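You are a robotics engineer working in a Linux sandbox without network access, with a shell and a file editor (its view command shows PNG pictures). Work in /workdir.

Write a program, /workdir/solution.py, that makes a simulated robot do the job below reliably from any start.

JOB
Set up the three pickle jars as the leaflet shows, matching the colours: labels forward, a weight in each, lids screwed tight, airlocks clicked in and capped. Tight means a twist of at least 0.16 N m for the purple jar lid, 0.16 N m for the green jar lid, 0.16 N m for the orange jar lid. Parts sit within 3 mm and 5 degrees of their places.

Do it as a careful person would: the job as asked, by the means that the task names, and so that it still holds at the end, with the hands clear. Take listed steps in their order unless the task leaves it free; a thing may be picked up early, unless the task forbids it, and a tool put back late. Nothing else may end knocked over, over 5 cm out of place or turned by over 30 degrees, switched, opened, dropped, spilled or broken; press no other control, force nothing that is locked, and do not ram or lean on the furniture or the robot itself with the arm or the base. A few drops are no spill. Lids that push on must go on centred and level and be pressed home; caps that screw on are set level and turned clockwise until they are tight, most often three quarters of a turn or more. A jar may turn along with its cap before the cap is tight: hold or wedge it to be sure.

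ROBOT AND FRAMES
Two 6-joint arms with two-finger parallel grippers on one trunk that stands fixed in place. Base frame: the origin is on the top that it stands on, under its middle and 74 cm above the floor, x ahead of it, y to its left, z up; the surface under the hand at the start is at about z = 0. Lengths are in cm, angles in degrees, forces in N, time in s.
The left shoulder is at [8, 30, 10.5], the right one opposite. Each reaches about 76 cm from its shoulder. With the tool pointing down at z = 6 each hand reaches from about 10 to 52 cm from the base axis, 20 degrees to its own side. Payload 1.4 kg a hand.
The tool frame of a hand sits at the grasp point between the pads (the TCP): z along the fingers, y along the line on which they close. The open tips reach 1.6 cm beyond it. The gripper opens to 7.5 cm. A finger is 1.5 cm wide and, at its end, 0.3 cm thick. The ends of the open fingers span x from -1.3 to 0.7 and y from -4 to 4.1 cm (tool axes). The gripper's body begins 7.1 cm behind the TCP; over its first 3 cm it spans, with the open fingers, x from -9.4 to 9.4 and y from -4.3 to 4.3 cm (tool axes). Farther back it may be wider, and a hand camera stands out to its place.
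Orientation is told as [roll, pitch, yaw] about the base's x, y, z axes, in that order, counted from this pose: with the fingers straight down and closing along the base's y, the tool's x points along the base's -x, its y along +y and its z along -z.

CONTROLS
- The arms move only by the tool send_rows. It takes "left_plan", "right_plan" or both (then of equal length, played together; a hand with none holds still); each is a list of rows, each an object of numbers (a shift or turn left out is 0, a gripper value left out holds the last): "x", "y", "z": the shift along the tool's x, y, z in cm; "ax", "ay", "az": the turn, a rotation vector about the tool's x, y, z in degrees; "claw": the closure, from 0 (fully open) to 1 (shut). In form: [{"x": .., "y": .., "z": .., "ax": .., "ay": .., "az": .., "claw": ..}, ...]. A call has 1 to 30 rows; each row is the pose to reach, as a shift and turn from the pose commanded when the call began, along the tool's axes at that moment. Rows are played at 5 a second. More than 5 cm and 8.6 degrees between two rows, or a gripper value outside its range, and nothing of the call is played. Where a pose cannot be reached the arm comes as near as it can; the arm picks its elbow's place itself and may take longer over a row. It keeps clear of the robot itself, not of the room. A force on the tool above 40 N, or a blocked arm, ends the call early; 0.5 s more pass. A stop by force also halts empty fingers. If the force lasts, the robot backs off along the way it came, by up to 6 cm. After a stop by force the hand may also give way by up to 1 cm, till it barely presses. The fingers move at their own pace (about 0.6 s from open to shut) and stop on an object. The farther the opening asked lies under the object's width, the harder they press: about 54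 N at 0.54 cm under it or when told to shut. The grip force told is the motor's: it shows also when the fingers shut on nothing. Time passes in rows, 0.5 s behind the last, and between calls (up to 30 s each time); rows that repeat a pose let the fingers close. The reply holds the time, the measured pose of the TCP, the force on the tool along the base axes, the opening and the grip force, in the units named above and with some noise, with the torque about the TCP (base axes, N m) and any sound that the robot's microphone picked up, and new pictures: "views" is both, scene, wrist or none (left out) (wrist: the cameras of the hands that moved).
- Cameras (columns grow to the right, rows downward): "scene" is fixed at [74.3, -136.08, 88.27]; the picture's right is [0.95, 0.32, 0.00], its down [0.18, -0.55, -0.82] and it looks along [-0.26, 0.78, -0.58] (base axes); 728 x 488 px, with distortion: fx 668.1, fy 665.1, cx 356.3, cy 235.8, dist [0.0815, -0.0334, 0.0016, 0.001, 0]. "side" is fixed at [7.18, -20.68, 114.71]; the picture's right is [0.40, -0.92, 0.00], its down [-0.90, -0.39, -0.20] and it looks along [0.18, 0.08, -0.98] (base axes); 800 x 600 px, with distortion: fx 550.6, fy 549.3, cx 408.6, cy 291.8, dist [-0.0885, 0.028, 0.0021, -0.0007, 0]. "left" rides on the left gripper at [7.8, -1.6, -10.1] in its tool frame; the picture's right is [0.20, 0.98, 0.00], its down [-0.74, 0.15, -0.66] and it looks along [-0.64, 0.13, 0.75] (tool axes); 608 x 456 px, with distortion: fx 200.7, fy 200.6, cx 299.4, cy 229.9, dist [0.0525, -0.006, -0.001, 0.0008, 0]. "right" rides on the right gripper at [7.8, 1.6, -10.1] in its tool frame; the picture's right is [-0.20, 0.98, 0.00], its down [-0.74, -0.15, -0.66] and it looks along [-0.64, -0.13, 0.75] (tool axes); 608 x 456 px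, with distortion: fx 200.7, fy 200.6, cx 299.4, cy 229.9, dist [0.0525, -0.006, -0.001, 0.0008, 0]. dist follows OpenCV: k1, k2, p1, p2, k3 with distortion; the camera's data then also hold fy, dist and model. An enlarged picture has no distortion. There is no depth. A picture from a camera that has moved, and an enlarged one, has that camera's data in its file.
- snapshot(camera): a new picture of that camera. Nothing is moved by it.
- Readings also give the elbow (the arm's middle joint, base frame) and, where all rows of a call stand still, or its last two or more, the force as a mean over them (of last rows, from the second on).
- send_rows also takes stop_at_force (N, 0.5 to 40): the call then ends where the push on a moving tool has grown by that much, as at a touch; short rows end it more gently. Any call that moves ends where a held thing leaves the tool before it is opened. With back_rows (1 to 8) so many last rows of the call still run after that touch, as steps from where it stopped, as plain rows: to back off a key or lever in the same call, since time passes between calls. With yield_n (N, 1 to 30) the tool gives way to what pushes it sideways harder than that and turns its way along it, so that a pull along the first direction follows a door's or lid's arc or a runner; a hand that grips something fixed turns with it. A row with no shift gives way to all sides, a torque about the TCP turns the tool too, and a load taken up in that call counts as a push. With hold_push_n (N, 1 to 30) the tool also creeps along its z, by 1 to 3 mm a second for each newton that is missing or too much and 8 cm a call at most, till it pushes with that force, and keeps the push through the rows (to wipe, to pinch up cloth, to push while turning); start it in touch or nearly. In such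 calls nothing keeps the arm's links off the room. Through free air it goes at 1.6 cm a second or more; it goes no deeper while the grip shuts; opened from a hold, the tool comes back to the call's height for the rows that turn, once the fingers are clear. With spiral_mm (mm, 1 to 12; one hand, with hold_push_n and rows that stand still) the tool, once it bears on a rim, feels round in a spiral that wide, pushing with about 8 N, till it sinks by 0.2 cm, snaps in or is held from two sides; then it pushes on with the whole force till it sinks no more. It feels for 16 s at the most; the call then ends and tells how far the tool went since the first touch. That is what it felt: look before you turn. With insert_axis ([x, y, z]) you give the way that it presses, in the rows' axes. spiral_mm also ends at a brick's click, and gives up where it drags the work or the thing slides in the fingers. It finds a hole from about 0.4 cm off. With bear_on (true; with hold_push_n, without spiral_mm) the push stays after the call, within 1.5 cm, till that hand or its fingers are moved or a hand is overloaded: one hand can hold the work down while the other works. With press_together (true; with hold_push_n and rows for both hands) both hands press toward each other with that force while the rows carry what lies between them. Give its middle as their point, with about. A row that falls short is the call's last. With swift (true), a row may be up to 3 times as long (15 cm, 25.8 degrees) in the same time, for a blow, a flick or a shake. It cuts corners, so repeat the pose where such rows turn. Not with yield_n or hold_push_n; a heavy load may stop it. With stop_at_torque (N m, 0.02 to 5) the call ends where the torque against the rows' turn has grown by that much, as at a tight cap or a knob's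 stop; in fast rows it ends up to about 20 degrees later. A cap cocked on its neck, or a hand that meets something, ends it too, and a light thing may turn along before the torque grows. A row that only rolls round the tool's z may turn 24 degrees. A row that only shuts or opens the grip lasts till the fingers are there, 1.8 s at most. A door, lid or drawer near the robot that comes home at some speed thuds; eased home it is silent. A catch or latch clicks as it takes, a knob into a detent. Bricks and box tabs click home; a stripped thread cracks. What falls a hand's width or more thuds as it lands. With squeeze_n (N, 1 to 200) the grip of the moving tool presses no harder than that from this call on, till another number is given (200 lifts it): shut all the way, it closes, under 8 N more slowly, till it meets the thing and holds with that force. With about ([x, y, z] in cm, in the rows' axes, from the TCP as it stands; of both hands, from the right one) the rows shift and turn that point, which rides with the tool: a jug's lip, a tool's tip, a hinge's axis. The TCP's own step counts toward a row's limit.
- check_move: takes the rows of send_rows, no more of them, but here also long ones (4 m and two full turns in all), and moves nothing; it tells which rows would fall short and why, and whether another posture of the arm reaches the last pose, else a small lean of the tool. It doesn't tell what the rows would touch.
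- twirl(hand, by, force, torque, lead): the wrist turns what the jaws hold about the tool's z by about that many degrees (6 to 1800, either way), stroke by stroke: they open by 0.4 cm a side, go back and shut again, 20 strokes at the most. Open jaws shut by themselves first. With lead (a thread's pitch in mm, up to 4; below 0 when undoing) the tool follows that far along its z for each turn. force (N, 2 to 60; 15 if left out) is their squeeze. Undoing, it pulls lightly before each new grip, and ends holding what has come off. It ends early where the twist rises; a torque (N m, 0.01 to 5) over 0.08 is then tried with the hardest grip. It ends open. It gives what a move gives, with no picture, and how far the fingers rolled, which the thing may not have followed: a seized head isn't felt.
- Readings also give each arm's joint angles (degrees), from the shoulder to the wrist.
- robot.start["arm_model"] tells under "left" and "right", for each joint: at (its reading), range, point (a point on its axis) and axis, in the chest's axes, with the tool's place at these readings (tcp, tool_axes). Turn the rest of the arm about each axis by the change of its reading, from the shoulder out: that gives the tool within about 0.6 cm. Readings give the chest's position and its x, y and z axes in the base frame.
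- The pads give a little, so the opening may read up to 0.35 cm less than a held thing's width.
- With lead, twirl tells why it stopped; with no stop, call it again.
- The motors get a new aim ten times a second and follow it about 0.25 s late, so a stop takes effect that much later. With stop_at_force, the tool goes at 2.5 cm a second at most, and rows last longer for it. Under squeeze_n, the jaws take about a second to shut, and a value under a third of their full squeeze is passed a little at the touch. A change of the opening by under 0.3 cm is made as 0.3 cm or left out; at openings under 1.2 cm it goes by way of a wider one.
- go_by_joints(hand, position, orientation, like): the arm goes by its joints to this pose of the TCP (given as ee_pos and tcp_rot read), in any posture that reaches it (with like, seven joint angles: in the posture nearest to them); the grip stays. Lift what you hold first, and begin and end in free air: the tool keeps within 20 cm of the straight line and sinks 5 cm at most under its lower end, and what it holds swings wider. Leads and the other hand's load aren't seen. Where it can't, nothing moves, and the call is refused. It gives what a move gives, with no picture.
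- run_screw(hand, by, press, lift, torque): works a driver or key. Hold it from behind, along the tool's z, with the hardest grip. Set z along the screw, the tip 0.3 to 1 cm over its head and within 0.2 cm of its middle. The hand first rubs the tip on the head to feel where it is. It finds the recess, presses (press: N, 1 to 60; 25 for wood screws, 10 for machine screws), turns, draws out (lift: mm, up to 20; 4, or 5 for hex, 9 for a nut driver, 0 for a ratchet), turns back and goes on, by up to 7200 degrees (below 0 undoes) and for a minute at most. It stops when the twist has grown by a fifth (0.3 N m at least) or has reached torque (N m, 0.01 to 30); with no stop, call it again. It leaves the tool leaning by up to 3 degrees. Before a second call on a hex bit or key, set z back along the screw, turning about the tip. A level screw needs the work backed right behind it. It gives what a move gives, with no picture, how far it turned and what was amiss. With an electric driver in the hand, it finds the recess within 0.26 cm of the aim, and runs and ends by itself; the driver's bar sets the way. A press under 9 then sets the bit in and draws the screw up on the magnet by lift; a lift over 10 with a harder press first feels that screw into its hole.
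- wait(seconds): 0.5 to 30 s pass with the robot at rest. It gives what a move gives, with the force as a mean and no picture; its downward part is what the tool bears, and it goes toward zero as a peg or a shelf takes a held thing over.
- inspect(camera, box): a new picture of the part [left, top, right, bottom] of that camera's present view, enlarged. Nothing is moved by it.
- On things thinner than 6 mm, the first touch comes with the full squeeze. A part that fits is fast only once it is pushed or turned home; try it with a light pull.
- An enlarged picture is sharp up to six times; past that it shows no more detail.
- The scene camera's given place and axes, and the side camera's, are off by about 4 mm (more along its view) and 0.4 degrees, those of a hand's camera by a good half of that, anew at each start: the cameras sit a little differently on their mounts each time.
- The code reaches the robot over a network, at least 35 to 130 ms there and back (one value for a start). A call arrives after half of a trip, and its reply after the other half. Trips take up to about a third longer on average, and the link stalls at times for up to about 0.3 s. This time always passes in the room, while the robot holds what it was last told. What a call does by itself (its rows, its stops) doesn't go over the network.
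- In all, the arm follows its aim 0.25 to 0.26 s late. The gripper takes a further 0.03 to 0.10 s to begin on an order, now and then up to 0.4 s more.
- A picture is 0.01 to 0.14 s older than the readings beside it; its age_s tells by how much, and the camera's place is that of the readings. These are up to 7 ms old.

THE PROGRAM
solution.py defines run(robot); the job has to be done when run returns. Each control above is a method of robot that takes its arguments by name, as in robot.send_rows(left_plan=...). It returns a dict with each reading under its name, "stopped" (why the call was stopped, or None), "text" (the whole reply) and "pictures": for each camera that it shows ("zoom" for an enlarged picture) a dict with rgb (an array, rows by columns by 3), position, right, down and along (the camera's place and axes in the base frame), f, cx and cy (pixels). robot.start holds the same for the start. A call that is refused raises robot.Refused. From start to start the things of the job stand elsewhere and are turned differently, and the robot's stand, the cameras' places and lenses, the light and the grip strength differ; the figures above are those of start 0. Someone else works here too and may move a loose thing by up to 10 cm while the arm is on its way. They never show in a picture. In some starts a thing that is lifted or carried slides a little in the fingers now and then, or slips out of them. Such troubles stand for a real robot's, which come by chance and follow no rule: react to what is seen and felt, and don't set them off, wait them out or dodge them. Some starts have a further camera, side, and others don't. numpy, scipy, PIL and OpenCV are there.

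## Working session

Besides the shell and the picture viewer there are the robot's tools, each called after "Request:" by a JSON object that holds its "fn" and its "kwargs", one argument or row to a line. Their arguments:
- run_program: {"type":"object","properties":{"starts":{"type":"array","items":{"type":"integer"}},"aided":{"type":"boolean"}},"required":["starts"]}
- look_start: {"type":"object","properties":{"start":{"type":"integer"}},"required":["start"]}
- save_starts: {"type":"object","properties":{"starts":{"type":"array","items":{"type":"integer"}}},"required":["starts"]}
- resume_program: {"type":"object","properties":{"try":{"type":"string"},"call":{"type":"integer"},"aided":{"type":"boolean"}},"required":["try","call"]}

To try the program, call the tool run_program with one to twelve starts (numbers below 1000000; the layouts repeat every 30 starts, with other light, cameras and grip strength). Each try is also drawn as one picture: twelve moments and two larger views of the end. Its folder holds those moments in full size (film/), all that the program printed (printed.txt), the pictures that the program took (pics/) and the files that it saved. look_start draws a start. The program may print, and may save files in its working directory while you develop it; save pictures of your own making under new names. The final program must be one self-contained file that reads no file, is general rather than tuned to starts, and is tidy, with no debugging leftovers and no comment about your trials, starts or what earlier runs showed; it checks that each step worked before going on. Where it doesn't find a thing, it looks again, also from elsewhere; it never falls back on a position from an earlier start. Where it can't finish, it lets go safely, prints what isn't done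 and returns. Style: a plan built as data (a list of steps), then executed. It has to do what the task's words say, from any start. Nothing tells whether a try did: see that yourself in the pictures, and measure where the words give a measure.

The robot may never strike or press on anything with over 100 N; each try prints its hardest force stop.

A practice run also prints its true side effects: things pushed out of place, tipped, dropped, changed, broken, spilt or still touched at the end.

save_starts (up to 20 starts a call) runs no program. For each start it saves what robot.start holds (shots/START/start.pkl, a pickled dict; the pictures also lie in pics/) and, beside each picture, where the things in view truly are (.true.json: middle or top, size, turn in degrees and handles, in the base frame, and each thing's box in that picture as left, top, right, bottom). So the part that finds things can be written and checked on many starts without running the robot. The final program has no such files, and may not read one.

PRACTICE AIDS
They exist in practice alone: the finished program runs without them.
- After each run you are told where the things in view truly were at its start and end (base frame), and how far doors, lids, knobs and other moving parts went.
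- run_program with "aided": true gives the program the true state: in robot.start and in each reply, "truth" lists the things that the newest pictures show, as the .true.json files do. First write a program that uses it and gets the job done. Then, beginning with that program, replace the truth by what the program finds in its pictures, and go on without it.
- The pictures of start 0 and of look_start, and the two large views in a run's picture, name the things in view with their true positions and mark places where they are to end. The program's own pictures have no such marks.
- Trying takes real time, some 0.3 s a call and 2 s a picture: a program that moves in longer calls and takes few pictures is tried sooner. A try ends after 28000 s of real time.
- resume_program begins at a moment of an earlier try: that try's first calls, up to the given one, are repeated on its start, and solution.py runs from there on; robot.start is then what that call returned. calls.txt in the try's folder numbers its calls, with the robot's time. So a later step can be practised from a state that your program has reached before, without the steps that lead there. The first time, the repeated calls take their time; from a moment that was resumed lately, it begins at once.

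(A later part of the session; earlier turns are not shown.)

```bash
cd /workdir; cat src/k_job.py
```

```text
# ---------------------------------------------------------------- the job

# How each part is set on its seat: how high over it the hand stops, the push that follows, how high the part then
# rests, and from what height on it must have caught on the rim.
SETTING = {'jar': (0.5, 3, 0, 0.85), 'weight': (0.3, 1.5, 0, 1.5), 'lid': (1.1, 3, 0.8, 0.94),
           'airlock': (0.25, 0, 0.15, 0.55), 'cap': (0.15, 3, 0, 0.55)}
TWIST = 0.3  # N m; well over the 0.16 that count as tight
THREAD = 700  # about how far a lid turns from resting on its thread to tight
CENTRED = 0.13  # how near to its jar's axis a weight is set
SHIFTED = 0.2  # from how far off that axis it is set anew, though the lid is on
ATTEMPTS = 15
BACKED_OFF = frame(-3.5 * Z)
# Where a part is aimed at, from its seat, in one try after another.
GROPING = np.vstack([np.zeros((2, 3)), 0.25 * spin(Z, [0, 180, 60, 240, 120, 300])[:, :3, 0]])


class Job(Handler):
    def __init__(self, robot):
        super().__init__(robot)
        self.reopened = None  # the colour of a jar that is being opened and closed again
        self.flaws = []  # what has been done, but not as well as asked

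    def entries(self, thing, colour):
        """The poses from which a part goes into its seat."""
        return likenesses(thing, moved(self.seat(thing.kind, colour), (thing.shape.entry + 0.5) * Z))

    def order(self):
        """The pockets, beginning with the one that the others would stand in front of."""
        return sorted(COLOURS, key=lambda colour: -min(norm(place(self.seat('jar', colour)) - base) for base in BASES.values()))

    def in_its_turn(self, thing, colour):
        """The other things as they will stand when a part's turn comes."""
        turns = list(itertools.product(PARTS, self.order()))
        before = turns[:turns.index((thing.kind, colour))]
        return ([Thing(kind, pocket, self.seat(kind, pocket), pocket) for kind, pocket in before]
                + [other for other in self.besides(thing) if (other.kind, other.colour) not in before
                   and other.kind not in ('stand', *PARTS[:PARTS.index(thing.kind)])] + self.homes)

    def lay_out(self):
        """Fetch the parts that would be hard to reach once the jars stand in the rack."""
        for thing in sorted((thing for thing in self.things if thing.kind in PARTS and thing.loose),
                            key=lambda thing: min(norm(thing.middle - base) for base in BASES.values())):
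            colour = thing.colour or self.order()[-1]
            solids = self.among(self.in_its_turn(thing, colour))
            if taking_cost(thing, solids) < 5:
                continue
            rests = self.rests(thing, self.besides(thing))
            parking = {arm: grasp_costs(arm, thing, rests.reshape(-1, 4, 4), solids[arm]) for arm in solids}
            ending = {arm: grasp_costs(arm, thing, self.entries(thing, colour), solids[arm]) + fitting_costs(thing) for arm in solids}
            self.shift(thing, rests.reshape(-1, 4, 4), onward_costs(thing, rests, parking, ending))

    def aim(self, arm, kind, colour):
        """A seat as the arm has to aim at it from here, and how surely: 2 by the part under it, 1 by the rack, else 0."""
        rack, off = self.sight_rack(arm), None
        seat = self.seat(kind, colour) if rack is None else rack @ frame([self.pockets[colour], 0, SHAPES[kind].seat])
        if kind == 'lid' and arm.held:
            off = self.neck_offset(arm, self.fitted('jar', colour), seat)
        elif kind in ('airlock', 'cap') and place(arm.camera)[2] > SHAPES['lid'].seat + 3.3:
            lid = self.measure(arm, self.fitted('lid', colour), 0.4)
            if lid is not None and lean(lid) < 3:
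                off = place(lid) + (SHAPES[kind].seat - SHAPES['lid'].seat) * Z - place(seat)
        if off is not None and norm(off[:2]) < 0.6 and abs(off[2]) < 0.7:
            return moved(seat, off), 2
        return seat, int(rack is not None)

    def neck_offset(self, arm, jar, seat):
        """How far from a lid's seat the neck of its jar is seen, or None. Along the view that counts by half."""
        down = frame((jar.shape.seat - SHAPES['lid'].seat) * Z)
        view = self.view(arm, jar, apply(seat, rings((3.5, -3), (3.5, 3))))
        glass = best_of(fit(view, jar, start, freedom(start, place(seat), np.eye(3), [0.25, 0.25, 0.1], [0.5, 0.5, 2]))
                        for start in moved(seat @ down, GROPING[1:]))
        off = (place(glass.pose @ np.linalg.inv(down)) - place(seat)) * [1, 1, 0]
        ray = unit((place(seat) - place(view.pose)) * [1, 1, 0])
        return off - ray * (off @ ray) / 2 if glass.quality > 0.5 and glass.in_sight > 0.1 else None

    def line_up(self, arm, colour, entry, offset):
        """Bring the load close over its seat, turned like the entry pose. Returns the pose that it is to sink to."""
        thing = arm.held
        turn = bearing(entry[:3, 0]) - bearing(self.seat(thing.kind, colour)[:3, 0])
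        too_low = thing.shape.seat + 4.5 - place(arm.camera)[2]  # seen edge-on, a seat's distance is unsure
        if too_low > 0:
            with contextlib.suppress(Trouble):
                arm.settle(moved(arm.tool, too_low * Z), 0.4)
        aims = []
        for tolerance in (0.15, 0.1):
            aims.insert(0, self.aim(arm, thing.kind, colour))
            seat = moved(swung(max(aims, key=lambda aim: aim[1])[0], turn), offset)
            self.lower(arm, seat, thing.shape.entry + 0.6, tolerance)
            self.measure_held(arm)
        if thing.labels.argmax():
            raise Trouble(f'the label of the {thing} is not in front')
        self.lower(arm, seat, thing.shape.entry + 0.3, 0.07)
        return seat

    def sink(self, arm, seat):
        """Lower the load into its seat. False if it has come down on the rim, or beside it."""
        height, push, _, caught = SETTING[arm.held.kind]
        if arm.held.kind in ROUND:
            arm.squeeze(LIGHT)
        with contextlib.suppress(Trouble):
            self.lower(arm, seat, height, 0.07 if arm.held.kind == 'weight' else 0.2)
            if push:
                arm.press(push)
        arm.check_load()
        if arm.held.kind == 'airlock' and norm((place(arm.load) - place(self.seat('airlock', arm.held.colour)))[:2]) > 0.8:
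            return False
        return place(arm.load)[2] - place(seat)[2] < caught

    def insert(self, arm, colour):
        """Bring the load to its seat and sink it in. Returns the seat as the arm sees it."""
        entry = self.carry(arm, self.entries(arm.held, colour), 1.5)
        for offset in GROPING:
            seat = self.line_up(arm, colour, entry, offset)
            if self.sink(arm, seat):
                return moved(seat, -offset)
            arm.withdraw(1.5 * Z)
            self.measure_held(arm)
        raise Trouble(f'the {arm.held} does not go in')

    def put_in(self, kind, colour):
        """Set a part on its seat, unless it is there."""
        if self.fitted(kind, colour):
            return
        parts = [thing for thing in self.find(kind) if thing.loose and thing.colour in (None, colour)]
        thing = min(parts, key=lambda thing: taking_cost(thing, self.among(self.besides(thing))))
        arm = self.bring(thing, self.entries(thing, colour), fitting_costs(thing)).arm
        snaps, rest = arm.snaps, SETTING[kind][2] * Z
        try:
            seat = self.insert(arm, colour)
            self.let_go(arm)
        except Slipped:
            seat = self.seat(kind, colour)
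            if norm((place(arm.load) - place(seat))[:2]) > 4:
                raise
            arm.held = None  # it may have fallen onto its seat
            arm.withdraw(RISE[kind] * Z)
        thing.pose, thing.pocket, thing.clicked = moved(self.seat(kind, colour), rest), colour, arm.snaps > snaps
        self.confirm(arm, thing, moved(seat, rest))

    def confirm(self, arm, thing, expected):
        """Check that a part that has been let go stands at its place; in doubt, from other sides too."""
        astray = []
        for turn in (None, 0, 50, -50):
            if turn is not None:
                self.face(arm, thing.middle, 8, bearing(thing.middle - BASES[arm.hand]) + turn)
                expected = thing.pose
            seen = self.measure(arm, thing, 0.5)
            seen = self.find_cocked(arm, thing) if seen is None else seen
            if seen is not None:
                off = place(seen) - place(expected)
                level = lean(seen) < (4 if thing.kind in ('jar', 'cap') else 7)
                if norm(off[:2]) < (0.9 if thing.kind == 'weight' else 0.45) and abs(off[2]) < 0.6 and level:
                    return
                astray.append(seen)
            if len(astray) == 2:
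                break
        if not astray:
            self.lose(thing)
        thing.pose, thing.pocket = astray[-1], None
        raise Trouble(f'the {thing} does not sit right')

    def reach_over(self, thing, height, tilts, opening):
        """Get an arm close to gripping a fitted part at a height, by the easiest of the tilts, the first being liked best.

        Returns the arm, the gripping pose, and where the part is seen.
        """
        azimuths, slants = grid(AZIMUTHS, tilts).T
        choices = frame(place(thing.pose) + height * Z) @ facing(azimuths, slants) @ frame(-Z)
        solids = self.among(self.besides(thing, self.fitted('jar', thing.pocket)))
        costs = {arm: hardship(arm, np.stack([choices, choices @ BACKED_OFF], 1), opening, solids[arm]) @ [1, 0.3]
                 + np.abs(slants - tilts[0]) / 15 + 3 * (not arm.calibrated) for arm in solids}
        arm = min(costs, key=lambda arm: costs[arm].min())
        if not np.isfinite(costs[arm].min()):
            raise Trouble(f'the {thing} is out of reach')
        tool = choices[costs[arm].argmin()]
        self.engage(arm)
        arm.set_opening(opening)
        self.travel(arm, tool @ BACKED_OFF)
        seen = self.measure(arm, thing, 0.5)
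        if seen is None:
            arm.shunned.append(tool)
            self.confirm(arm, thing, thing.pose)
            raise Trouble(f'the {thing} cannot be made out from this side')
        return arm, tool, seen

    def off_centre(self, arm, weight):
        """Where a weight is seen, and how far from the axis of its jar; that is None unless both are made out."""
        jar, points = self.fitted('jar', weight.pocket), weight.points()
        view = self.view(arm, weight, points + 0.75 * np.sign(points - weight.middle))
        disc = best_of(fit(view, weight, start, freedom(start, place(start), np.eye(3), [0.25, 0.25, 0.1], [0.5] * 3),
                           (20, 10, 6, 4, 3)) for start in moved(weight.pose, GROPING[1:]))
        view.screens.append(weight.points(disc.pose))
        shift = place(disc.pose) - place(weight.pose)
        starts = moved(jar.pose, [shift, shift * Z])
        glass = best_of(fit(view, jar, start, freedom(start, place(disc.pose), np.eye(3), [0.25, 0.25, 0.05], [1, 1, 2]))
                        for start in starts)
        axis = place(glass.pose @ frame((weight.shape.seat - jar.shape.seat + 0.45) * Z))
        sure = min(disc.quality, glass.quality) > 0.5
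        return place(disc.pose), view.offset(place(disc.pose @ frame(0.45 * Z)), axis) if sure else None

    def put_weight_in(self, colour):
        """Put a weight in a jar. It has play there, so it is taken anew and set right until it lies in the middle."""
        self.put_in('weight', colour)
        weight = self.fitted('weight', colour)
        arm, tool, _ = self.reach_over(weight, weight.shape.grip_z + 0.2, (22, 17, 27, 32, 40), 2.2)
        grasp, swerve = np.linalg.inv(weight.pose) @ tool, np.zeros(3)
        for count in range(5):
            seen, off = self.off_centre(arm, weight)
            if off is None or not CENTRED + 0.015 * count < norm(off) < 0.9:
                return
            swerve += 0.6 * off * (count > 0)
            seat, _ = self.aim(arm, 'weight', colour)
            pose = moved(weight.pose, [*seen[:2], place(seat)[2]] - place(weight.pose))
            with arm.trying(tool):
                arm.settle(moved(pose @ grasp, 1.5 * Z), 0.1)
                self.take(arm, weight, pose, grasp, LIGHT)
            self.sink(arm, moved(pose, -off - swerve))
            self.let_go(arm)
            weight.pose = self.seat('weight', colour)

    def stroke(self, arm, lid, point):
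        """The tool poses of the longest clockwise turn about a point on the lid."""
        azimuths = bearing(point - BASES[arm.hand]) + np.arange(60, -61, -5)
        strokes = []
        for tilt in (20, 25, 15, 30, 35, 40, 45):
            tools = frame(point) @ facing(azimuths, tilt) @ frame(-Z)
            easy = hardship(arm, tools, FULLY_OPEN, self.solids(arm, self.besides(lid))) < 3
            strokes += [tools[list(run)] for fine, run in itertools.groupby(range(len(tools)), easy.__getitem__) if fine]
        longest = max(strokes, key=lambda tools: min(len(tools), 19), default=())
        if len(longest) < 5:
            raise Trouble(f'there is no room to turn the {lid}')
        return longest

    def turn_lid(self, lid, way):
        """Turn a lid stroke by stroke: down until it resists twice at the start of a stroke (way 1), or up till it is free (-1).

        The grip is light while the lid runs easily. Returns the arm.
        """
        arm, _, seen = self.reach_over(lid, lid.shape.grip_z, (20, 30, 40), FULLY_OPEN)
        point, first, stops = place(seen) + lid.shape.grip_z * Z, lid.turned, 0
        tools = self.stroke(arm, lid, point)[::way]
        self.travel(arm, within_limits(arm, tools[0] @ BACKED_OFF))
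        while True:
            if lid.turned > first + 2 * THREAD or stops > 3:
                raise Trouble(f'the {lid} does not turn as it should')
            sunk = SETTING['lid'][2] * np.diff(np.clip([first, lid.turned], 0, THREAD)) / THREAD
            arm.settle(moved(tools[0], -sunk * Z), 0.15)
            arm.grip(lid, LIGHT)
            if stops or lid.turned > THREAD or way < 0 and lid.turned == first:
                arm.squeeze(30)
            start = arm.tool
            turns = turned(start, np.outer(-5 * way * np.arange(1, len(tools)), Z), point)
            stopped = arm.follow(turns, stop_at_torque=TWIST if way > 0 else 5 * TWIST, **arm.pushing(3))
            angle = norm(between(start, arm.tool)[3:])
            lid.turned += way * angle
            stops = stops + 1 if 'torque' in (stopped or '') and angle < 20 else 0
            arm.release(7.2)
            if stops == 2 and way > 0 or lid.turned < -90:
                break
            arm.follow(np.array([*turns[:int(angle / 5)][::-1], start]))
        arm.withdraw(RISE['lid'] * Z)
        lid.pose = moved(self.seat('lid', lid.pocket), (way < 0) * SETTING['lid'][2] * Z)
        return arm

    def take_lid_off(self, colour):
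        lid, = self.find('lid', colour)
        if lid.pocket:
            self.turn_lid(lid, -1)
            lid.pocket, lid.turned = None, 0.0
        if place(lid.pose)[2] > POCKET_FLOOR + SHAPES['jar'].grip_z:
            rests = self.rests(lid, self.besides(lid)).reshape(-1, 4, 4)
            self.shift(lid, rests, 0.03 * norm(place(rests) - lid.middle))

    def screw_lid(self, colour):
        self.put_in('lid', colour)
        lid = self.fitted('lid', colour)
        arm = self.turn_lid(lid, 1)
        self.confirm(arm, lid, self.aim(arm, 'lid', colour)[0])

    def under_lid(self, colour):
        """How far a weight lies from the axis of its closed jar, as it is seen through the glass from the sides."""
        weight, lid = self.fitted('weight', colour), self.fitted('lid', colour)
        points = np.vstack([weight.points(), lid.points()])
        arm = self.arm_for(weight.middle)
        self.engage(arm)
        stiffness, pull, sightings = np.eye(2) / 0.4 ** 2, np.zeros(2), 0
        for turn in (-50, 50, 0, -25, 25):
            self.face(arm, weight.middle, 7, bearing(weight.middle - BASES[arm.hand]) + turn, 40)
            view = self.view(arm, lid, points + np.sign(points - weight.middle))
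            top = best_of(fit_resting(view, lid, moved(lid.pose, shift), 0.3) for shift in GROPING[1:])
            view.screens.append(lid.points(top.pose))
            due = frame(place(top.pose) + (weight.shape.seat - lid.shape.seat) * Z)
            disc = best_of(fit(view, weight, start, freedom(start, place(start), np.eye(3), [0.25, 0.25, 0.05], [0.3] * 3),
                               (10, 6, 4, 3)) for start in moved(due, GROPING[1:]))
            if top.quality > 0.25 and disc.quality > SEEN['weight']:
                ray = unit(place(due) - place(view.pose))
                sureness = spin(Z, bearing(ray))[:2, :2] * [ray[2] ** 2 / 0.025, 1 / 0.05]  # along the view, and across it
                stiffness += sureness @ sureness.T
                pull += sureness @ sureness.T @ view.offset(place(disc.pose), place(due))[:2]
                sightings += 1
            if sightings >= 2 and abs(norm(np.linalg.solve(stiffness, pull)) - SHIFTED) > 0.06:
                break
        return norm(np.linalg.solve(stiffness, pull))

    def check_weight(self, colour):
        """Open a jar, set its weight right and close it again, if the weight has shifted while the lid went on."""
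        for count in itertools.count():
            if self.reopened != colour and self.under_lid(colour) < SHIFTED + 0.02 * count:
                return
            if count == 3:
                return self.flaws.append(f'The weight in the {colour} jar does not stay in the middle.')
            self.reopened = colour
            self.take_lid_off(colour)
            self.put_weight_in(colour)
            self.screw_lid(colour)
            self.reopened = None

    def click_airlock(self, colour):
        """Set the airlock into its grommet, take it anew from above and press it home."""
        self.put_in('airlock', colour)
        airlock = self.fitted('airlock', colour)
        if airlock.clicked:
            return
        opening = airlock.shape.grip_width + PLAY['airlock']
        arm, tool, seen = self.reach_over(airlock, 5.6, (15, 10, 20, 30, 40), opening)
        with arm.trying(tool):
            arm.settle(moved(tool, place(seen @ frame(5.6 * Z)) - place(airlock.pose) - 5.6 * Z), 0.1)
            arm.grip(airlock, LIGHT)
            arm.squeeze(200)
            snaps = arm.snaps
            arm.bear_down(32)
            airlock.clicked = arm.snaps > snaps
            arm.release(opening)
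            arm.withdraw(3 * Z)
            if not airlock.clicked:
                raise Trouble(f'the {airlock} has not clicked')
        airlock.pose = self.seat('airlock', colour)

    def put_stand_back(self):
        """Put the airlock stand back, if it has been set aside or pushed."""
        for stand, home in zip(self.find('stand'), self.homes):
            change = between(home.pose, stand.pose)
            if norm(change[:3]) > 3 or norm(change[3:]) > 18:
                self.shift(stand, home.pose[None])

    def check_stand(self):
        """Look at the airlock stand anew, and put it back if need be."""
        self.clear_hands()
        for stand in self.find('stand'):
            self.things.remove(stand)
            if not self.seek_large('stand', self.cameras) and any(self.measure(eye, stand) is not None for eye in self.cameras):
                self.things.append(stand)
        if self.homes and not any(self.seek_large('stand', eyes) for eyes in self.poses_to_search_from()):
            raise Trouble('the airlock stand is not in sight')
        self.put_stand_back()

    def empty_hands(self):
        """Set down, straight below, whatever is still held."""
        for arm in self.arms.values():
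            if arm.held:
                arm.move(moved(arm.tool, -place(arm.tool)[2] * Z), 0.5, stop_at_force=GENTLE)
                self.let_go(arm)

    def clear_hands(self):
        for arm in self.arms.values():
            self.park(arm)

    def plan(self):
        """The steps of the job, each as what it is to do and a call that does it."""
        per_jar = [('stand the {} jar in its pocket, label forward', functools.partial(self.put_in, 'jar')),
                   ('put a weight in the {} jar', self.put_weight_in),
                   ('screw the {} lid on', self.screw_lid),
                   ('see that the weight lies in the middle of the {} jar', self.check_weight),
                   ('click the {} airlock in', self.click_airlock),
                   ('cap the {} airlock', functools.partial(self.put_in, 'cap'))]
        return [('bring the parts within reach', self.lay_out),
                ('put the airlock stand back', self.put_stand_back),
                *((text.format(colour), functools.partial(action, colour)) for text, action in per_jar for colour in self.order()),
                ('see that the airlock stand is at its place', self.check_stand),
                ('take the hands away', self.clear_hands)]

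    def attempt(self, action):
        """Do a step, anew after any trouble. Returns the last trouble if it stays undone."""
        trouble = None
        for _ in range(ATTEMPTS):
            try:
                if trouble:
                    print(f'Trying anew, because {trouble}.')
                    self.recover()
                if self.arms['right'].calibrated and (trouble or self.missing()):
                    self.search()
                    self.set_upright()
                return action()
            except (Trouble, self.robot.Refused) as error:
                if isinstance(trouble, NotFound) and isinstance(error, NotFound):
                    return error
                trouble = error
        return trouble

    def execute(self, steps):
        """Do the steps in their order. True if all are done."""
        for index, (_, action) in enumerate(steps):
            trouble = self.attempt(action)
            if trouble:
                self.give_up()
                print(f'Stopped, because {trouble}. Not done:', *(text for text, _ in steps[index:]), sep='\n- ')
                return False
        return True

    def give_up(self):
        for action in (self.recover, self.put_stand_back, self.empty_hands, self.clear_hands):
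            with contextlib.suppress(Trouble, self.robot.Refused):
                action()


def run(robot):
    job = Job(robot)
    looking = [('find the rack', job.survey), ("read the rack's labels", job.read_rack)]
    if job.execute(looking) and job.execute(job.plan()) and not job.flaws:
        print('The three jars are set up.')
    else:
        print(*job.flaws, 'The job is not finished.', sep='\n')
```

```bash
cd /workdir; cat src/h_bench.py src/i_finder.py
```

```text
# ---------------------------------------------------------------- the work top: what is where, and getting about

PARKING = 20
# The quality of a fit from which a thing counts as seen where it is expected.
SEEN = {'jar': 0.33, 'weight': 0.5, 'lid': 0.42, 'airlock': 0.3, 'cap': 0.45, 'rack': 0.45, 'stand': 0.55, 'leaflet': 0.6}

# Convex point sets that make up the robot's mast: foot, strut, neck and head.
MAST = [rings((4.6, 0), (4.6, 5), (3.2, 9)), np.vstack([rings((1.7, 6)), rings((1.9, 54)) - 15.7 * X]),
        np.vstack([rings((2, 54)) - 15.7 * X, rings((2, 64)) - 13 * X]), grid((-13.5, -8.5), (-5.5, 5.5), (62.5, 68))]


def parked(hand, outward):
    """The tool's pose with the arm drawn in and turned so far away from the other."""
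    return forward(hand, np.array([outward if hand == 'left' else -outward, -20, 100, 75, 0, 0.0]))


def fence_round(points, margin):
    """Walls at a margin round points of the table."""
    corners = cv2.convexHull(np.float32(points[:, :2]))
    corners = np.pad(cv2.approxPolyDP(corners, 3, True)[:, 0], ((0, 0), (0, 1)))
    return [block(200, 20, 0, 100).at(frame(corner, bearing(onward - corner) * Z) @ frame(-(20 + margin) * Y))
            for corner, onward in zip(corners, np.roll(corners, -1, 0))]


class Bench:
    def __init__(self, robot):
        self.robot = robot
        self.calibration = Calibration({})
        self.arms = {hand: Arm(robot, hand, self.calibration) for hand in BASES}
        self.things = []
        self.walls = []
        self.unseen = []  # solids that stand in for things not found yet
        self.random = np.random.default_rng(0)

    def find(self, kind, colour=None):
        return [thing for thing in self.things if thing.kind == kind and colour in (None, thing.colour)]

    def besides(self, *things):
        return [other for other in self.things if other not in things]

    def other(self, arm):
        return next(other for other in self.arms.values() if other is not arm)

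    def arm_for(self, point):
        """The arm that best takes a look at a point."""
        return min(self.arms.values(), key=lambda arm: norm(point - BASES[arm.hand]) + 25 * (not arm.calibrated))

    def fence_in(self):
        """The room's walls are not measured: the arms stay over the part of the table in use, and before the leaflet's back."""
        middles = np.array([thing.middle for thing in self.things])
        rack, (leaflet,) = self.calibration.rack(), self.find('leaflet')
        rack = rack @ spin(Z, 180 * (to_local(rack, leaflet.middle)[1] < 0))
        known, depth = [middles], to_local(rack, middles)[:, 1].max() + 11
        for hand, base in BASES.items():
            tools = np.array([read_pose(self.robot.start, hand), parked(hand, PARKING)])
            known += [base + rings((9, 0)), *(place(tool) + rings((5, 0)) for tool in tools)]
            balls = np.vstack([*arm_balls(hand, backward(hand, tools)), *carried(tools, hand_balls(hand, FULLY_OPEN))])
            depth = max(depth, (to_local(rack, balls[:, :3])[:, 1] + balls[:, 3]).max() + 0.5)
        self.walls = [*fence_round(np.vstack(known), 13), block(200, 20, 0, 100).at(rack @ frame((depth + 20) * Y))]

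    def solids(self, arm, things=None):
        """All that an arm has to keep clear of: as it is now, or among the given things with the other arm parked."""
        other = self.other(arm)
        tool = other.tool if things is None else parked(other.hand, PARKING)
        balls = np.vstack([arm_balls(other.hand, backward(other.hand, tool)), carried(tool, np.array([(-1, 0, -8, 11.0)])),
                           (*BASES[other.hand], 8.2)])
        return (ROBOT_SOLIDS + self.walls + self.unseen + [drum(radius, -radius, radius).at(frame(middle)) for *middle, radius in balls]
                + solids_of(self.besides(arm.held) if things is None else things))

    def travel(self, arm, goal):
        way = route(arm, goal, self.solids(arm), self.random)
        if way is None:
            arm.shunned.append(goal)
            raise Trouble(f'the {arm.hand} arm has no clear way')
        stopped = arm.follow(way)
        arm.check_load()
        for tolerance in (0.3, 1.0):
            if not stopped and tolerance < norm(place(arm.tool) - place(goal)) < 3:
                stopped = arm.move(goal)
        if stopped or norm(place(arm.tool) - place(goal)) > 1.5:
            arm.shunned.append(goal)
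            raise Trouble(f'the {arm.hand} arm did not get there: {stopped}')

    def rise(self, arm):
        """Lift the tool over all that stands near it."""
        near = [thing.points() for thing in self.besides(arm.held) if thing.kind in PARTS and norm(thing.middle - place(arm.tool)) < 15]
        height = max([9.6] + [points[:, 2].max() for points in near]) + 3 + 5 * (arm.held is not None) - place(arm.tool)[2]
        if height > 0:
            arm.follow(within_limits(arm, line(arm.tool, moved(arm.tool, height * Z))))

    def park(self, arm, outward=PARKING):
        if norm(place(arm.tool) - place(parked(arm.hand, outward))) > 3:
            self.travel(arm, parked(arm.hand, outward))

    def engage(self, arm):
        """Get an arm ready for work: the other one out of the way, and its own errors known."""
        self.park(self.other(arm))
        if not arm.calibrated:
            self.calibrate(arm)

    def viewpoint(self, arm, point, distance, azimuth, tilt):
        """A tool pose with a clear view of a point, about so far ahead of the fingers and pointing about so."""
        heading = bearing(point - BASES[arm.hand])
        azimuths, tilts, distances = grid(heading + np.arange(-120, 121, 15), np.arange(-10, 71, 10),
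                                          distance * np.array([1, 0.7, 1.4, 2])).T
        tools = frame(point) @ facing(azimuths, tilts) @ frame(-distances[:, None] * Z)
        solids = self.solids(arm)
        least = 1.5 if arm.calibrated else 3.5
        cost = hardship(arm, tools, arm.opening, solids, least=least, easy=least + 1.5)
        cost += np.abs(wrapped(azimuths - azimuth)) / 25 + np.abs(tilts - tilt) / 15 + 2 * np.abs(np.log(distances / distance))
        able = np.flatnonzero(np.isfinite(cost))
        if not len(able):
            raise Trouble(f'the {arm.hand} arm cannot get a view of it')
        eyes = place(tools[able] @ self.calibration.mounts[arm.hand])
        rays = point + np.linspace(0.05, 1, 20)[:, None] * (eyes[:, None] - point)
        others = [solid for solid in solids if solid.distance(point) > 1.0]
        cost[able] += 5 * ramp(clearance(np.pad(rays, ((0, 0), (0, 0), (0, 1))), others), 2, 0)
        return tools[cost.argmin()]

    def face(self, arm, point, distance, azimuth=None, tilt=30):
        """Bring an arm's camera to a view of a point, by default from the side of the arm's base."""
        azimuth = bearing(point - BASES[arm.hand]) if azimuth is None else azimuth
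        self.travel(arm, self.viewpoint(arm, point, distance, azimuth, tilt))

    def screens(self, thing):
        """All that may hide a thing."""
        screens = MAST + [screen for arm in self.arms.values() for screen in arm.screens()]
        for arm in self.arms.values():
            if arm.held:
                arm.held.pose = arm.load
        for other in self.besides(thing):
            below = thing.pocket and other.pocket == thing.pocket and other.shape.seat < thing.shape.seat
            if not below and (other.kind not in ('rack', 'stand') or thing.kind == 'stand'):
                points = other.points()
                if other.kind == 'leaflet':
                    points = points[points[:, 2] > 4]
                screens.append(np.maximum(points, [-np.inf, -np.inf, RACK_TOP]) if other.pocket else points)
        return screens

    def view(self, eye, thing, points=None):
        """A view of a thing from an arm or a fixed camera; if points are given, enlarged to their part of the picture."""
        view = eye.look(points)
        view.screens = self.screens(thing)
        return view

    def sight_rack(self, arm):
        """The rack's pose as the arm has to aim at it from here, or None; each sighting improves the calibration."""
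        rack, = self.find('rack')
        view = self.view(arm, rack)
        local = self.calibration.learn(arm.hand, arm.reading, view, rack)
        rack.pose = self.calibration.rack()
        return local

    def calibrate(self, arm):
        """Look at the rack with the wrist in many postures."""
        rack, = self.find('rack')
        sightings = 0
        for along, distance, azimuth, tilt in ((0, 20, 0, 35), (0, 16, -60, 25), (-6, 12, -90, 45), (6, 12, -20, 55),
                                               (-5, 12, 0, 10), (6, 12, 50, 45), (0, 16, 90, 25), (0, 14, 20, 20)):
            point = place(rack.pose @ frame([along, 0, 2]))
            self.face(arm, point, distance, bearing(point - BASES[arm.hand]) + azimuth, tilt)
            sightings += self.sight_rack(arm) is not None
        if sightings < 4:
            raise Trouble(f'the {arm.hand} hand camera does not make out the rack')
        arm.calibrated = True

    def measure(self, eye, thing, doubt=1.0):
        """Measure a thing that lies within a few times doubt of where it was. Returns its pose as it is seen, or None."""
        middle, points = thing.middle, thing.points()
        view = self.view(eye, thing, points + 1.5 * doubt * np.sign(points - middle))
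        turns = doubt * np.linspace(-36, 36, 7) if thing.shape.period > 1 or 30 < lean(thing.pose) < 150 else np.zeros(1)
        poses = spread(turned(thing.pose, np.outer(turns, Z), middle), grid(*2 * [doubt * np.linspace(-2.5, 2.5, 15)], (0,)))
        found = best_of([fit_resting(view, thing, thing.pose, doubt), locate(view, thing, poses, 3, 0.8 * doubt)])
        if found.quality < SEEN[thing.kind] or found.in_sight < 0.25:
            return None
        if thing.kind == 'jar':
            note_labels(view, thing, found)
        if not thing.pocket:
            thing.pose = found.pose
            thing.pose = moved(found.pose, (middle - thing.middle) * Z)
        return found.pose

    def find_cocked(self, arm, thing):
        """The pose of a part that has caught at a slant on its seat, or None."""
        points = thing.points()
        tilts, ways = grid((12, 24, 36), np.arange(0, 360, 30)).T
        poses = turned(thing.pose, tilts[:, None] * spin(Z, ways)[:, :3, 0], place(thing.pose))
        poses = spread(poses, grid(*2 * [np.linspace(-1.2, 1.2, 7)], (-0.4, 0.2, 0.8)))
        found = locate(self.view(arm, thing, points + 2 * np.sign(points - thing.middle)), thing, poses, 8, 0.8)
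        return found.pose if found and found.quality > SEEN[thing.kind] + 0.08 and found.in_sight > 0.45 else None

    def measure_held(self, arm):
        """Measure how the held part sits in the fingers. True if it is seen there."""
        arm.check_load()
        thing = arm.held
        thing.pose = arm.load
        if thing.kind not in PARTS:
            return False
        view = arm.look(thing.points() + np.sign(thing.points() - thing.middle))
        view.screens = arm.screens()[:4]
        found = fit_held(view, thing, arm.tool, arm.hold, arm.first_hold)
        if found.quality < SEEN[thing.kind]:
            return False
        hold = np.linalg.inv(arm.tool) @ found.pose
        if thing.kind == 'jar':
            note_labels(view, thing, found)
            if max(found.by_piece[-4:]) < 0.5 and (found.quality < 0.55 or slide(arm.hold, hold)[0] < 0.8):
                return False
        thing.pose, arm.hold = found.pose, hold
        return True




# ---------------------------------------------------------------- finding the things

# A weight may pass for a cap, but no cap for a weight; so the weight is tried first.
WANTED = [(kind, colour) for kind in ('lid', 'airlock', 'jar') for colour in COLOURS] + 3 * [('weight', None), ('cap', None)]
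# The sets of pieces that tell a part from others of its colour, and how well one set and the whole have to fit.
TELLING = {'jar': ([[0, 1, 2]], 0.36), 'weight': ([[1]], 0.42), 'lid': ([[2], [3]], 0.45),
           'airlock': ([[0, 1, 2, 3]], 0.4), 'cap': ([[1], [2]], 0.48)}


def table_spots(step):
    """Spots of the table's plane about as far out as the arms reach."""
    spots = grid(np.arange(-4, 95, step), np.arange(-115, 115, step), (0,))
    return spots[np.min([norm(spots - base) for base in BASES.values()], 0) < 88]


def spots_round(middle, reach, step):
    return middle * [1, 1, 0] + grid(*2 * [np.arange(-reach, reach + 0.01, step)], (0,))


class Finder(Bench):
    def __init__(self, robot):
        super().__init__(robot)
        self.cameras = [FixedCamera(robot, name) for name in ('side', 'scene') if name in robot.start['pictures']]
        self.pockets = {}  # each colour's x along the rack
        self.homes = []  # the stand as it was first seen, if it has been
        self.lost = []  # things as they were last thought to be, before they were dropped or found to be gone

    def missing(self):
        return list(collections.Counter(WANTED) - collections.Counter((thing.kind, thing.colour) for thing in self.things))

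    def seat(self, kind, colour):
        return self.calibration.rack() @ frame([self.pockets[colour], 0, SHAPES[kind].seat])

    def fitted(self, kind, colour):
        return next((thing for thing in self.find(kind) if thing.pocket == colour), None)

    def was_lost(self, kind):
        """Whether a part of this kind has gone astray, so that it may lie anyhow."""
        return kind in PARTS and any(old.kind == kind for old in self.lost)

    def on_table(self, kind, spots, tilts=None):
        """The poses in which a thing may lie at those of the spots that are free; once lost, on top of the rack too."""
        if self.was_lost(kind):
            over_rack = (np.abs(to_local(self.calibration.rack(), spots))[:, :2] < (15, 4.5)).all(1)
            spots = spots + np.outer(over_rack, RACK_TOP * Z)
        taken = ROBOT_SOLIDS + solids_of(self.things)
        return spread(stances(kind, tilts), spots[clearance(as_balls(spots[:, None] + Z), taken, 2.0) > 0.8])

    def places(self, kind):
        """The poses among which a thing is sought."""
        spots, rack = table_spots({'rack': 2, 'leaflet': 3, 'stand': 1.5}.get(kind, 0.8)), place(self.calibration.rack())
        if kind == 'rack':
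            return spread(stances(kind), spots[(spots[:, 0] > 10) & (norm(spots) < 80)])
        poses = self.on_table(kind, spots[norm(spots - rack) < 70])
        if kind == 'leaflet':
            return poses[(norm(place(poses) - rack) > 20) & ((unit(place(poses) - rack) * poses[:, :3, 1]).sum(1) > 0.75)]
        return poses

    def seek_large(self, kind, eyes):
        """Find the rack, the leaflet or the stand. True if it is known now."""
        if self.find(kind):
            return True
        thing = Thing(kind, None, np.eye(4))
        fits = [locate(self.view(eye, thing), thing, self.places(kind), 8, 5 if kind == 'leaflet' else 3) for eye in eyes]
        found = best_of(found for found in fits if found and found.quality > SEEN[kind] + 0.1 and found.in_sight > 0.45)
        if not found:
            return False
        thing.pose = found.pose
        self.things.append(thing)
        if kind == 'rack':
            self.calibration.state[-3:] = *place(thing.pose)[:2], bearing(thing.pose[:3, 0])
        elif kind == 'stand':
            self.homes = self.homes or [Thing(kind, None, thing.pose)]
            thing.pose = swung(thing.pose, 180 * (thing.pose[:3, 0] @ self.homes[0].pose[:3, 0] < 0))
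        return True

    def identify(self, eye, colour, spot):
        """Enlarge a spot. Returns the part of this colour (None: white) that it shows most likely, and the merit of that."""
        view = self.view(eye, Thing('cap', None, frame(spot)), spot + grid((-4.5, 4.5), (-4.5, 4.5), (0, 9 if colour else 2)))
        choices = [(None, -1)]
        for kind in dict.fromkeys(kind for kind, wanted in WANTED if wanted == colour):
            for tilt in SHAPES[kind].tilts[:None if self.was_lost(kind) else 1]:
                thing = Thing(kind, colour, frame(spot))
                found = self.locate_near(view, thing, spot, tilt)
                if found and found.in_sight > 0.45:
                    thing.pose = moved(found.pose, max(0, -thing.points(found.pose)[:, 2].min()) * Z)
                    if kind == 'jar':
                        note_labels(view, thing, found)
                    choices.append((thing, self.merit(thing, found)))
            if max(merit for _, merit in choices) > 0.05:
                break
        return max(choices, key=lambda choice: choice[1])

    def let_downs(self, thing):
        """How often a part like this has been thought to lie here, and was then missed."""
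        return sum(old.kind == thing.kind and norm(old.middle - thing.middle) < 2 and old.upset == thing.upset for old in self.lost)

    def merit(self, thing, found):
        """How convincing a fit of a part is: above 0 if it will do."""
        pieces, least = TELLING[thing.kind]
        merit = (found.quality + np.take(found.by_piece, pieces).mean(1).max()) / 2 - least - 0.1 * thing.upset
        return min(merit, merit * ramp(found.in_sight, 0.4, 0.75)) - 0.06 * self.let_downs(thing)

    def pocket_spots(self):
        """The middles of the pockets that are thought to be empty."""
        spots = apply(self.calibration.rack(), np.outer(POCKETS, X))
        return [spot for spot in spots if all(norm((thing.middle - spot)[:2]) > 2.5 for thing in self.things if thing.kind in PARTS)]

    def locate_near(self, view, thing, spot, tilt):
        """The best fit of a part that rests near a spot, on the table or in the pocket there; or None."""
        count = 3 if thing.kind in ROUND and tilt % 180 == 0 else 6
        pocket = next((pocket for pocket in self.pocket_spots() if norm(pocket - spot) < 2.5), None)
        outside = None
        if pocket is None or self.was_lost(thing.kind):
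            outside = locate(view, thing, self.on_table(thing.kind, spots_round(spot, 4, 0.4), [tilt]), count, 1.0)
        if pocket is None:
            return outside
        poses = stances(thing.kind, (0, 25, 50, 180) if thing.kind == 'airlock' else [tilt])
        poses = spread(poses, spots_round(pocket, 0.5 if thing.kind == 'jar' else 2.5, 0.5) + POCKET_FLOOR * Z)
        on_tip = frame(spots_round(pocket, 1.3, 1.3) + POCKET_FLOOR * Z) if thing.kind == 'airlock' else ()
        return best_of([outside, locate(view, thing, poses, count, 1.0), *(fit_resting(view, thing, pose, 0.6) for pose in on_tip)])

    def candidates(self, eye):
        """Give the parts, with their merits, that this eye sees where one of the missing ones may be."""
        tried = []
        for kind, colour in self.missing():
            if (kind, colour) not in self.missing():
                continue
            sought = Thing(kind, colour, np.eye(4))
            view = self.view(eye, sought)
            if colour is None:
                view.screens += [thing.points() for thing in self.find('stand') + ([] if self.was_lost(kind) else self.find('rack'))]
            poses = likely_poses(view, sought, self.places(kind), 3 if colour else 8, 5)
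            pockets = [spot for spot in self.pocket_spots() if view.shows(view.pixel(spot)) and eye in self.cameras]
            for spot in [place(pose @ frame(sought.shape.middle * Z)) * [1, 1, 0] for pose in poses] + pockets:
                if (kind, colour) in self.missing() and not any(old == colour and norm(at - spot) < 2.5 for old, at in tried):
                    tried.append((colour, spot))
                    yield self.identify(eye, colour, spot)

    def is_new(self, thing):
        """Whether a part is one of the missing ones, and at a free place."""
        others = solids_of(self.besides(*self.find('rack')))
        return (thing.kind, thing.colour) in self.missing() and clearance(as_balls(thing.middle), others) > 0.5

    def lies_oddly(self, thing):
        """Whether a part has fallen over, or onto the rack."""
        return thing.upset or self.was_lost(thing.kind) and thing.points()[:, 2].min() > POCKET_FLOOR / 2

    def seek_parts(self, eyes, checked):
        """Find those of the missing parts that these eyes see; go closer to doubtful ones, and note the spots checked."""
        doubtful = []
        for eye in eyes:
            for thing, merit in self.candidates(eye):
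                if merit > 0.12 and self.is_new(thing) and not self.lies_oddly(thing):
                    self.things.append(thing)
                elif merit > -0.1:
                    doubtful.append((thing, merit))
        for thing, merit in sorted(doubtful, key=lambda choice: -choice[1]):
            spot = thing.middle * [1, 1, 0]
            looks = sum(norm(spot - old) < 2.5 for old in checked)
            if self.is_new(thing) and looks < (3 if merit > -0.03 else 1):
                checked.append(spot)
                self.allow_for_missing()
                with contextlib.suppress(Trouble):
                    arm = self.arm_for(spot)
                    self.engage(arm)
                    self.face(arm, thing.middle, 14, bearing(spot - BASES[arm.hand]) + (0, 70, -70)[looks], 15)
                    thing, merit = self.identify(arm, thing.colour, spot)
                if merit > 0 and self.is_new(thing):
                    self.things.append(thing)

    def allow_for_missing(self):
        """Keep the arms above the parts that may be anywhere."""
        height = max(({'jar': 9.6, 'airlock': 7.6}.get(kind, 2.5) for kind, _ in self.missing()), default=0)
        self.unseen = [block(200, 200, 0, height)] if height else []

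    def eyes(self):
        return self.cameras + [arm for arm in self.arms.values() if arm.calibrated]

    def poses_to_search_from(self):
        """Move the arms to one pose after another, and give the eyes that have a new view each time."""
        yield self.eyes()
        for hand, outward in itertools.product(('right', 'left'), (-15, -45, PARKING)):
            with contextlib.suppress(Trouble):
                self.rise(self.arms[hand])
                self.park(self.arms[hand], outward)
                yield self.eyes()
        for arm in (self.arms['right'], self.arms['left']):
            for distance, heading in itertools.product((45, 22, 65), range(-60, 91, 30)):
                spot = BASES[arm.hand] * [1, 1, 0] + distance * spin(Z, heading if arm.hand == 'right' else -heading)[:3, 0]
                if clearance(as_balls(spot + Z), self.walls + solids_of(self.find('leaflet'))) > 3:
                    with contextlib.suppress(Trouble):
                        self.engage(arm)
                        self.face(arm, spot, 22, tilt=10)
                        yield [arm]

    def search(self):
        """Look from ever new places until no part is missing."""
        checked = []
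        for eyes in self.poses_to_search_from():
            self.seek_large('stand', eyes)
            self.seek_parts(eyes, checked)
            self.allow_for_missing()
            if not self.missing():
                return self.fence_in()
        self.unseen = []
        raise NotFound('not found: ' + ', '.join(str(Thing(*wanted, None)) for wanted in self.missing()))

    def forget(self, thing):
        self.things.remove(thing)
        self.lost.append(thing)

    def lose(self, thing):
        self.forget(thing)
        raise Trouble(f'the {thing} is no longer where it was')

    def review(self, *exempt):
        """Check with the fixed cameras that the loose things are where they were."""
        unchecked = [thing for thing in self.besides(*exempt) if thing.loose and not self.let_downs(thing)]
        for camera in self.cameras:
            view = camera.look() if unchecked else None
            for thing in unchecked[:]:
                view.screens = self.screens(thing)
                if view.shows(view.pixel(thing.points())).all() and view.hides(thing.points()).mean() < 0.1:
                    poses = spread(thing.pose[None], spots_round(0 * Z, 0.8, 0.4))
                    if contrasts(view, likeness(view, thing), thing.kind, poses).max() > 0.2:
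                        unchecked.remove(thing)
                    elif all(self.measure(eye, thing) is None for eye in self.cameras):
                        self.lose(thing)

    def read_label(self, jar):
        """Turn a jar's frame so that its label is in front."""
        def sure():
            return np.ptp(np.sort(jar.labels)[-2:]) > 0.6

        for camera in self.cameras:
            if not sure():
                self.measure(camera, jar, 0.5)
        arm = self.arm_for(jar.middle)
        azimuths = bearing(jar.pose[:3, 1]) + 90 * np.arange(4)
        for face in np.argsort(np.abs(wrapped(azimuths - bearing(jar.middle - BASES[arm.hand])))):
            if not sure() and jar.labels[face] > -0.7:
                with contextlib.suppress(Trouble):
                    self.engage(arm)
                    self.face(arm, jar.middle, 10, azimuths[face], 25)
                    self.measure(arm, jar)
        face = np.argmax(jar.labels)
        jar.pose, jar.labels = jar.pose @ FACES[face], np.roll(jar.labels, -face)

    def align(self, camera):
        """Correct a fixed camera's pose, so that it sees the rack where the arm does."""
        rack, = self.find('rack')
        view = self.view(camera, rack, rack.points() + 3 * np.sign(rack.points() - rack.middle))
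        leeway = freedom(rack.pose, place(camera.pose), camera.pose[:3, :3], [0.6, 0.6, 0.7], [0.4] * 3)
        found = fit(view, rack, rack.pose, leeway, search_reaches(3 * view.focal[0] / view.depth(rack.middle)))
        if found.quality > SEEN['rack'] and found.in_sight > 0.3:
            camera.pose = rack.pose @ np.linalg.inv(found.pose) @ camera.pose

    def read_rack(self):
        """Turn the rack's frame so that its labels are in front, and tell the pockets by their colours."""
        rack, = self.find('rack')
        leaflet, = self.find('leaflet')
        labels = np.zeros((2, 3, 3))
        likelier = 180 * ((leaflet.middle - rack.middle) @ rack.pose[:3, 1] < 0)
        for along, side in itertools.product((0, -8, 8), (likelier, likelier + 180)):
            with contextlib.suppress(Trouble):
                arm = self.arm_for(place(rack.pose @ spin(Z, side) @ frame(-40 * Y)))
                self.engage(arm)
                self.face(arm, place(rack.pose @ spin(Z, side) @ frame([along, -4.5, 1])), 12, bearing(rack.pose[:3, 1]) + side)
                seen = self.sight_rack(arm)
                labels += rack_labels(self.view(arm, rack), rack.pose if seen is None else seen)
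            labelled = labels[..., :2].max(1).sum(1)  # by purple and green alone, as bare wood may pass for orange
            face = labelled.argmax()
            (best, order), (second, _), *_ = sorted(
                ((labels[face, range(3), order].sum(), order) for order in itertools.permutations(range(3))), reverse=True)
            if min(np.ptp(labelled), best - second) > 0.2:
                self.calibration.state[-1] += 180 * face
                rack.pose = self.calibration.rack()
                self.pockets = {COLOURS[colour]: x for colour, x in zip(order, POCKETS)}
                return
        raise Trouble("the rack's labels cannot be made out")

    def survey(self):
        """Find the rack and the leaflet, and learn the errors of the right arm and the fixed cameras."""
        self.things, self.unseen = [], [block(200, 200, 0, 9.6)]
        for outward in (None, PARKING, -15, -45):
            for arm in self.arms.values() if outward else ():
                with contextlib.suppress(Trouble):
                    self.park(arm, outward)
            if self.seek_large('rack', self.cameras) and any(
                    self.seek_large('leaflet', eyes) for eyes in (self.cameras, self.arms.values())):
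                break
        else:
            raise Trouble('the rack and the leaflet are not both in sight')
        self.fence_in()
        self.park(self.arms['left'])
        self.calibrate(self.arms['right'])
        self.park(self.arms['right'])
        for camera in self.cameras:
            self.align(camera)
```

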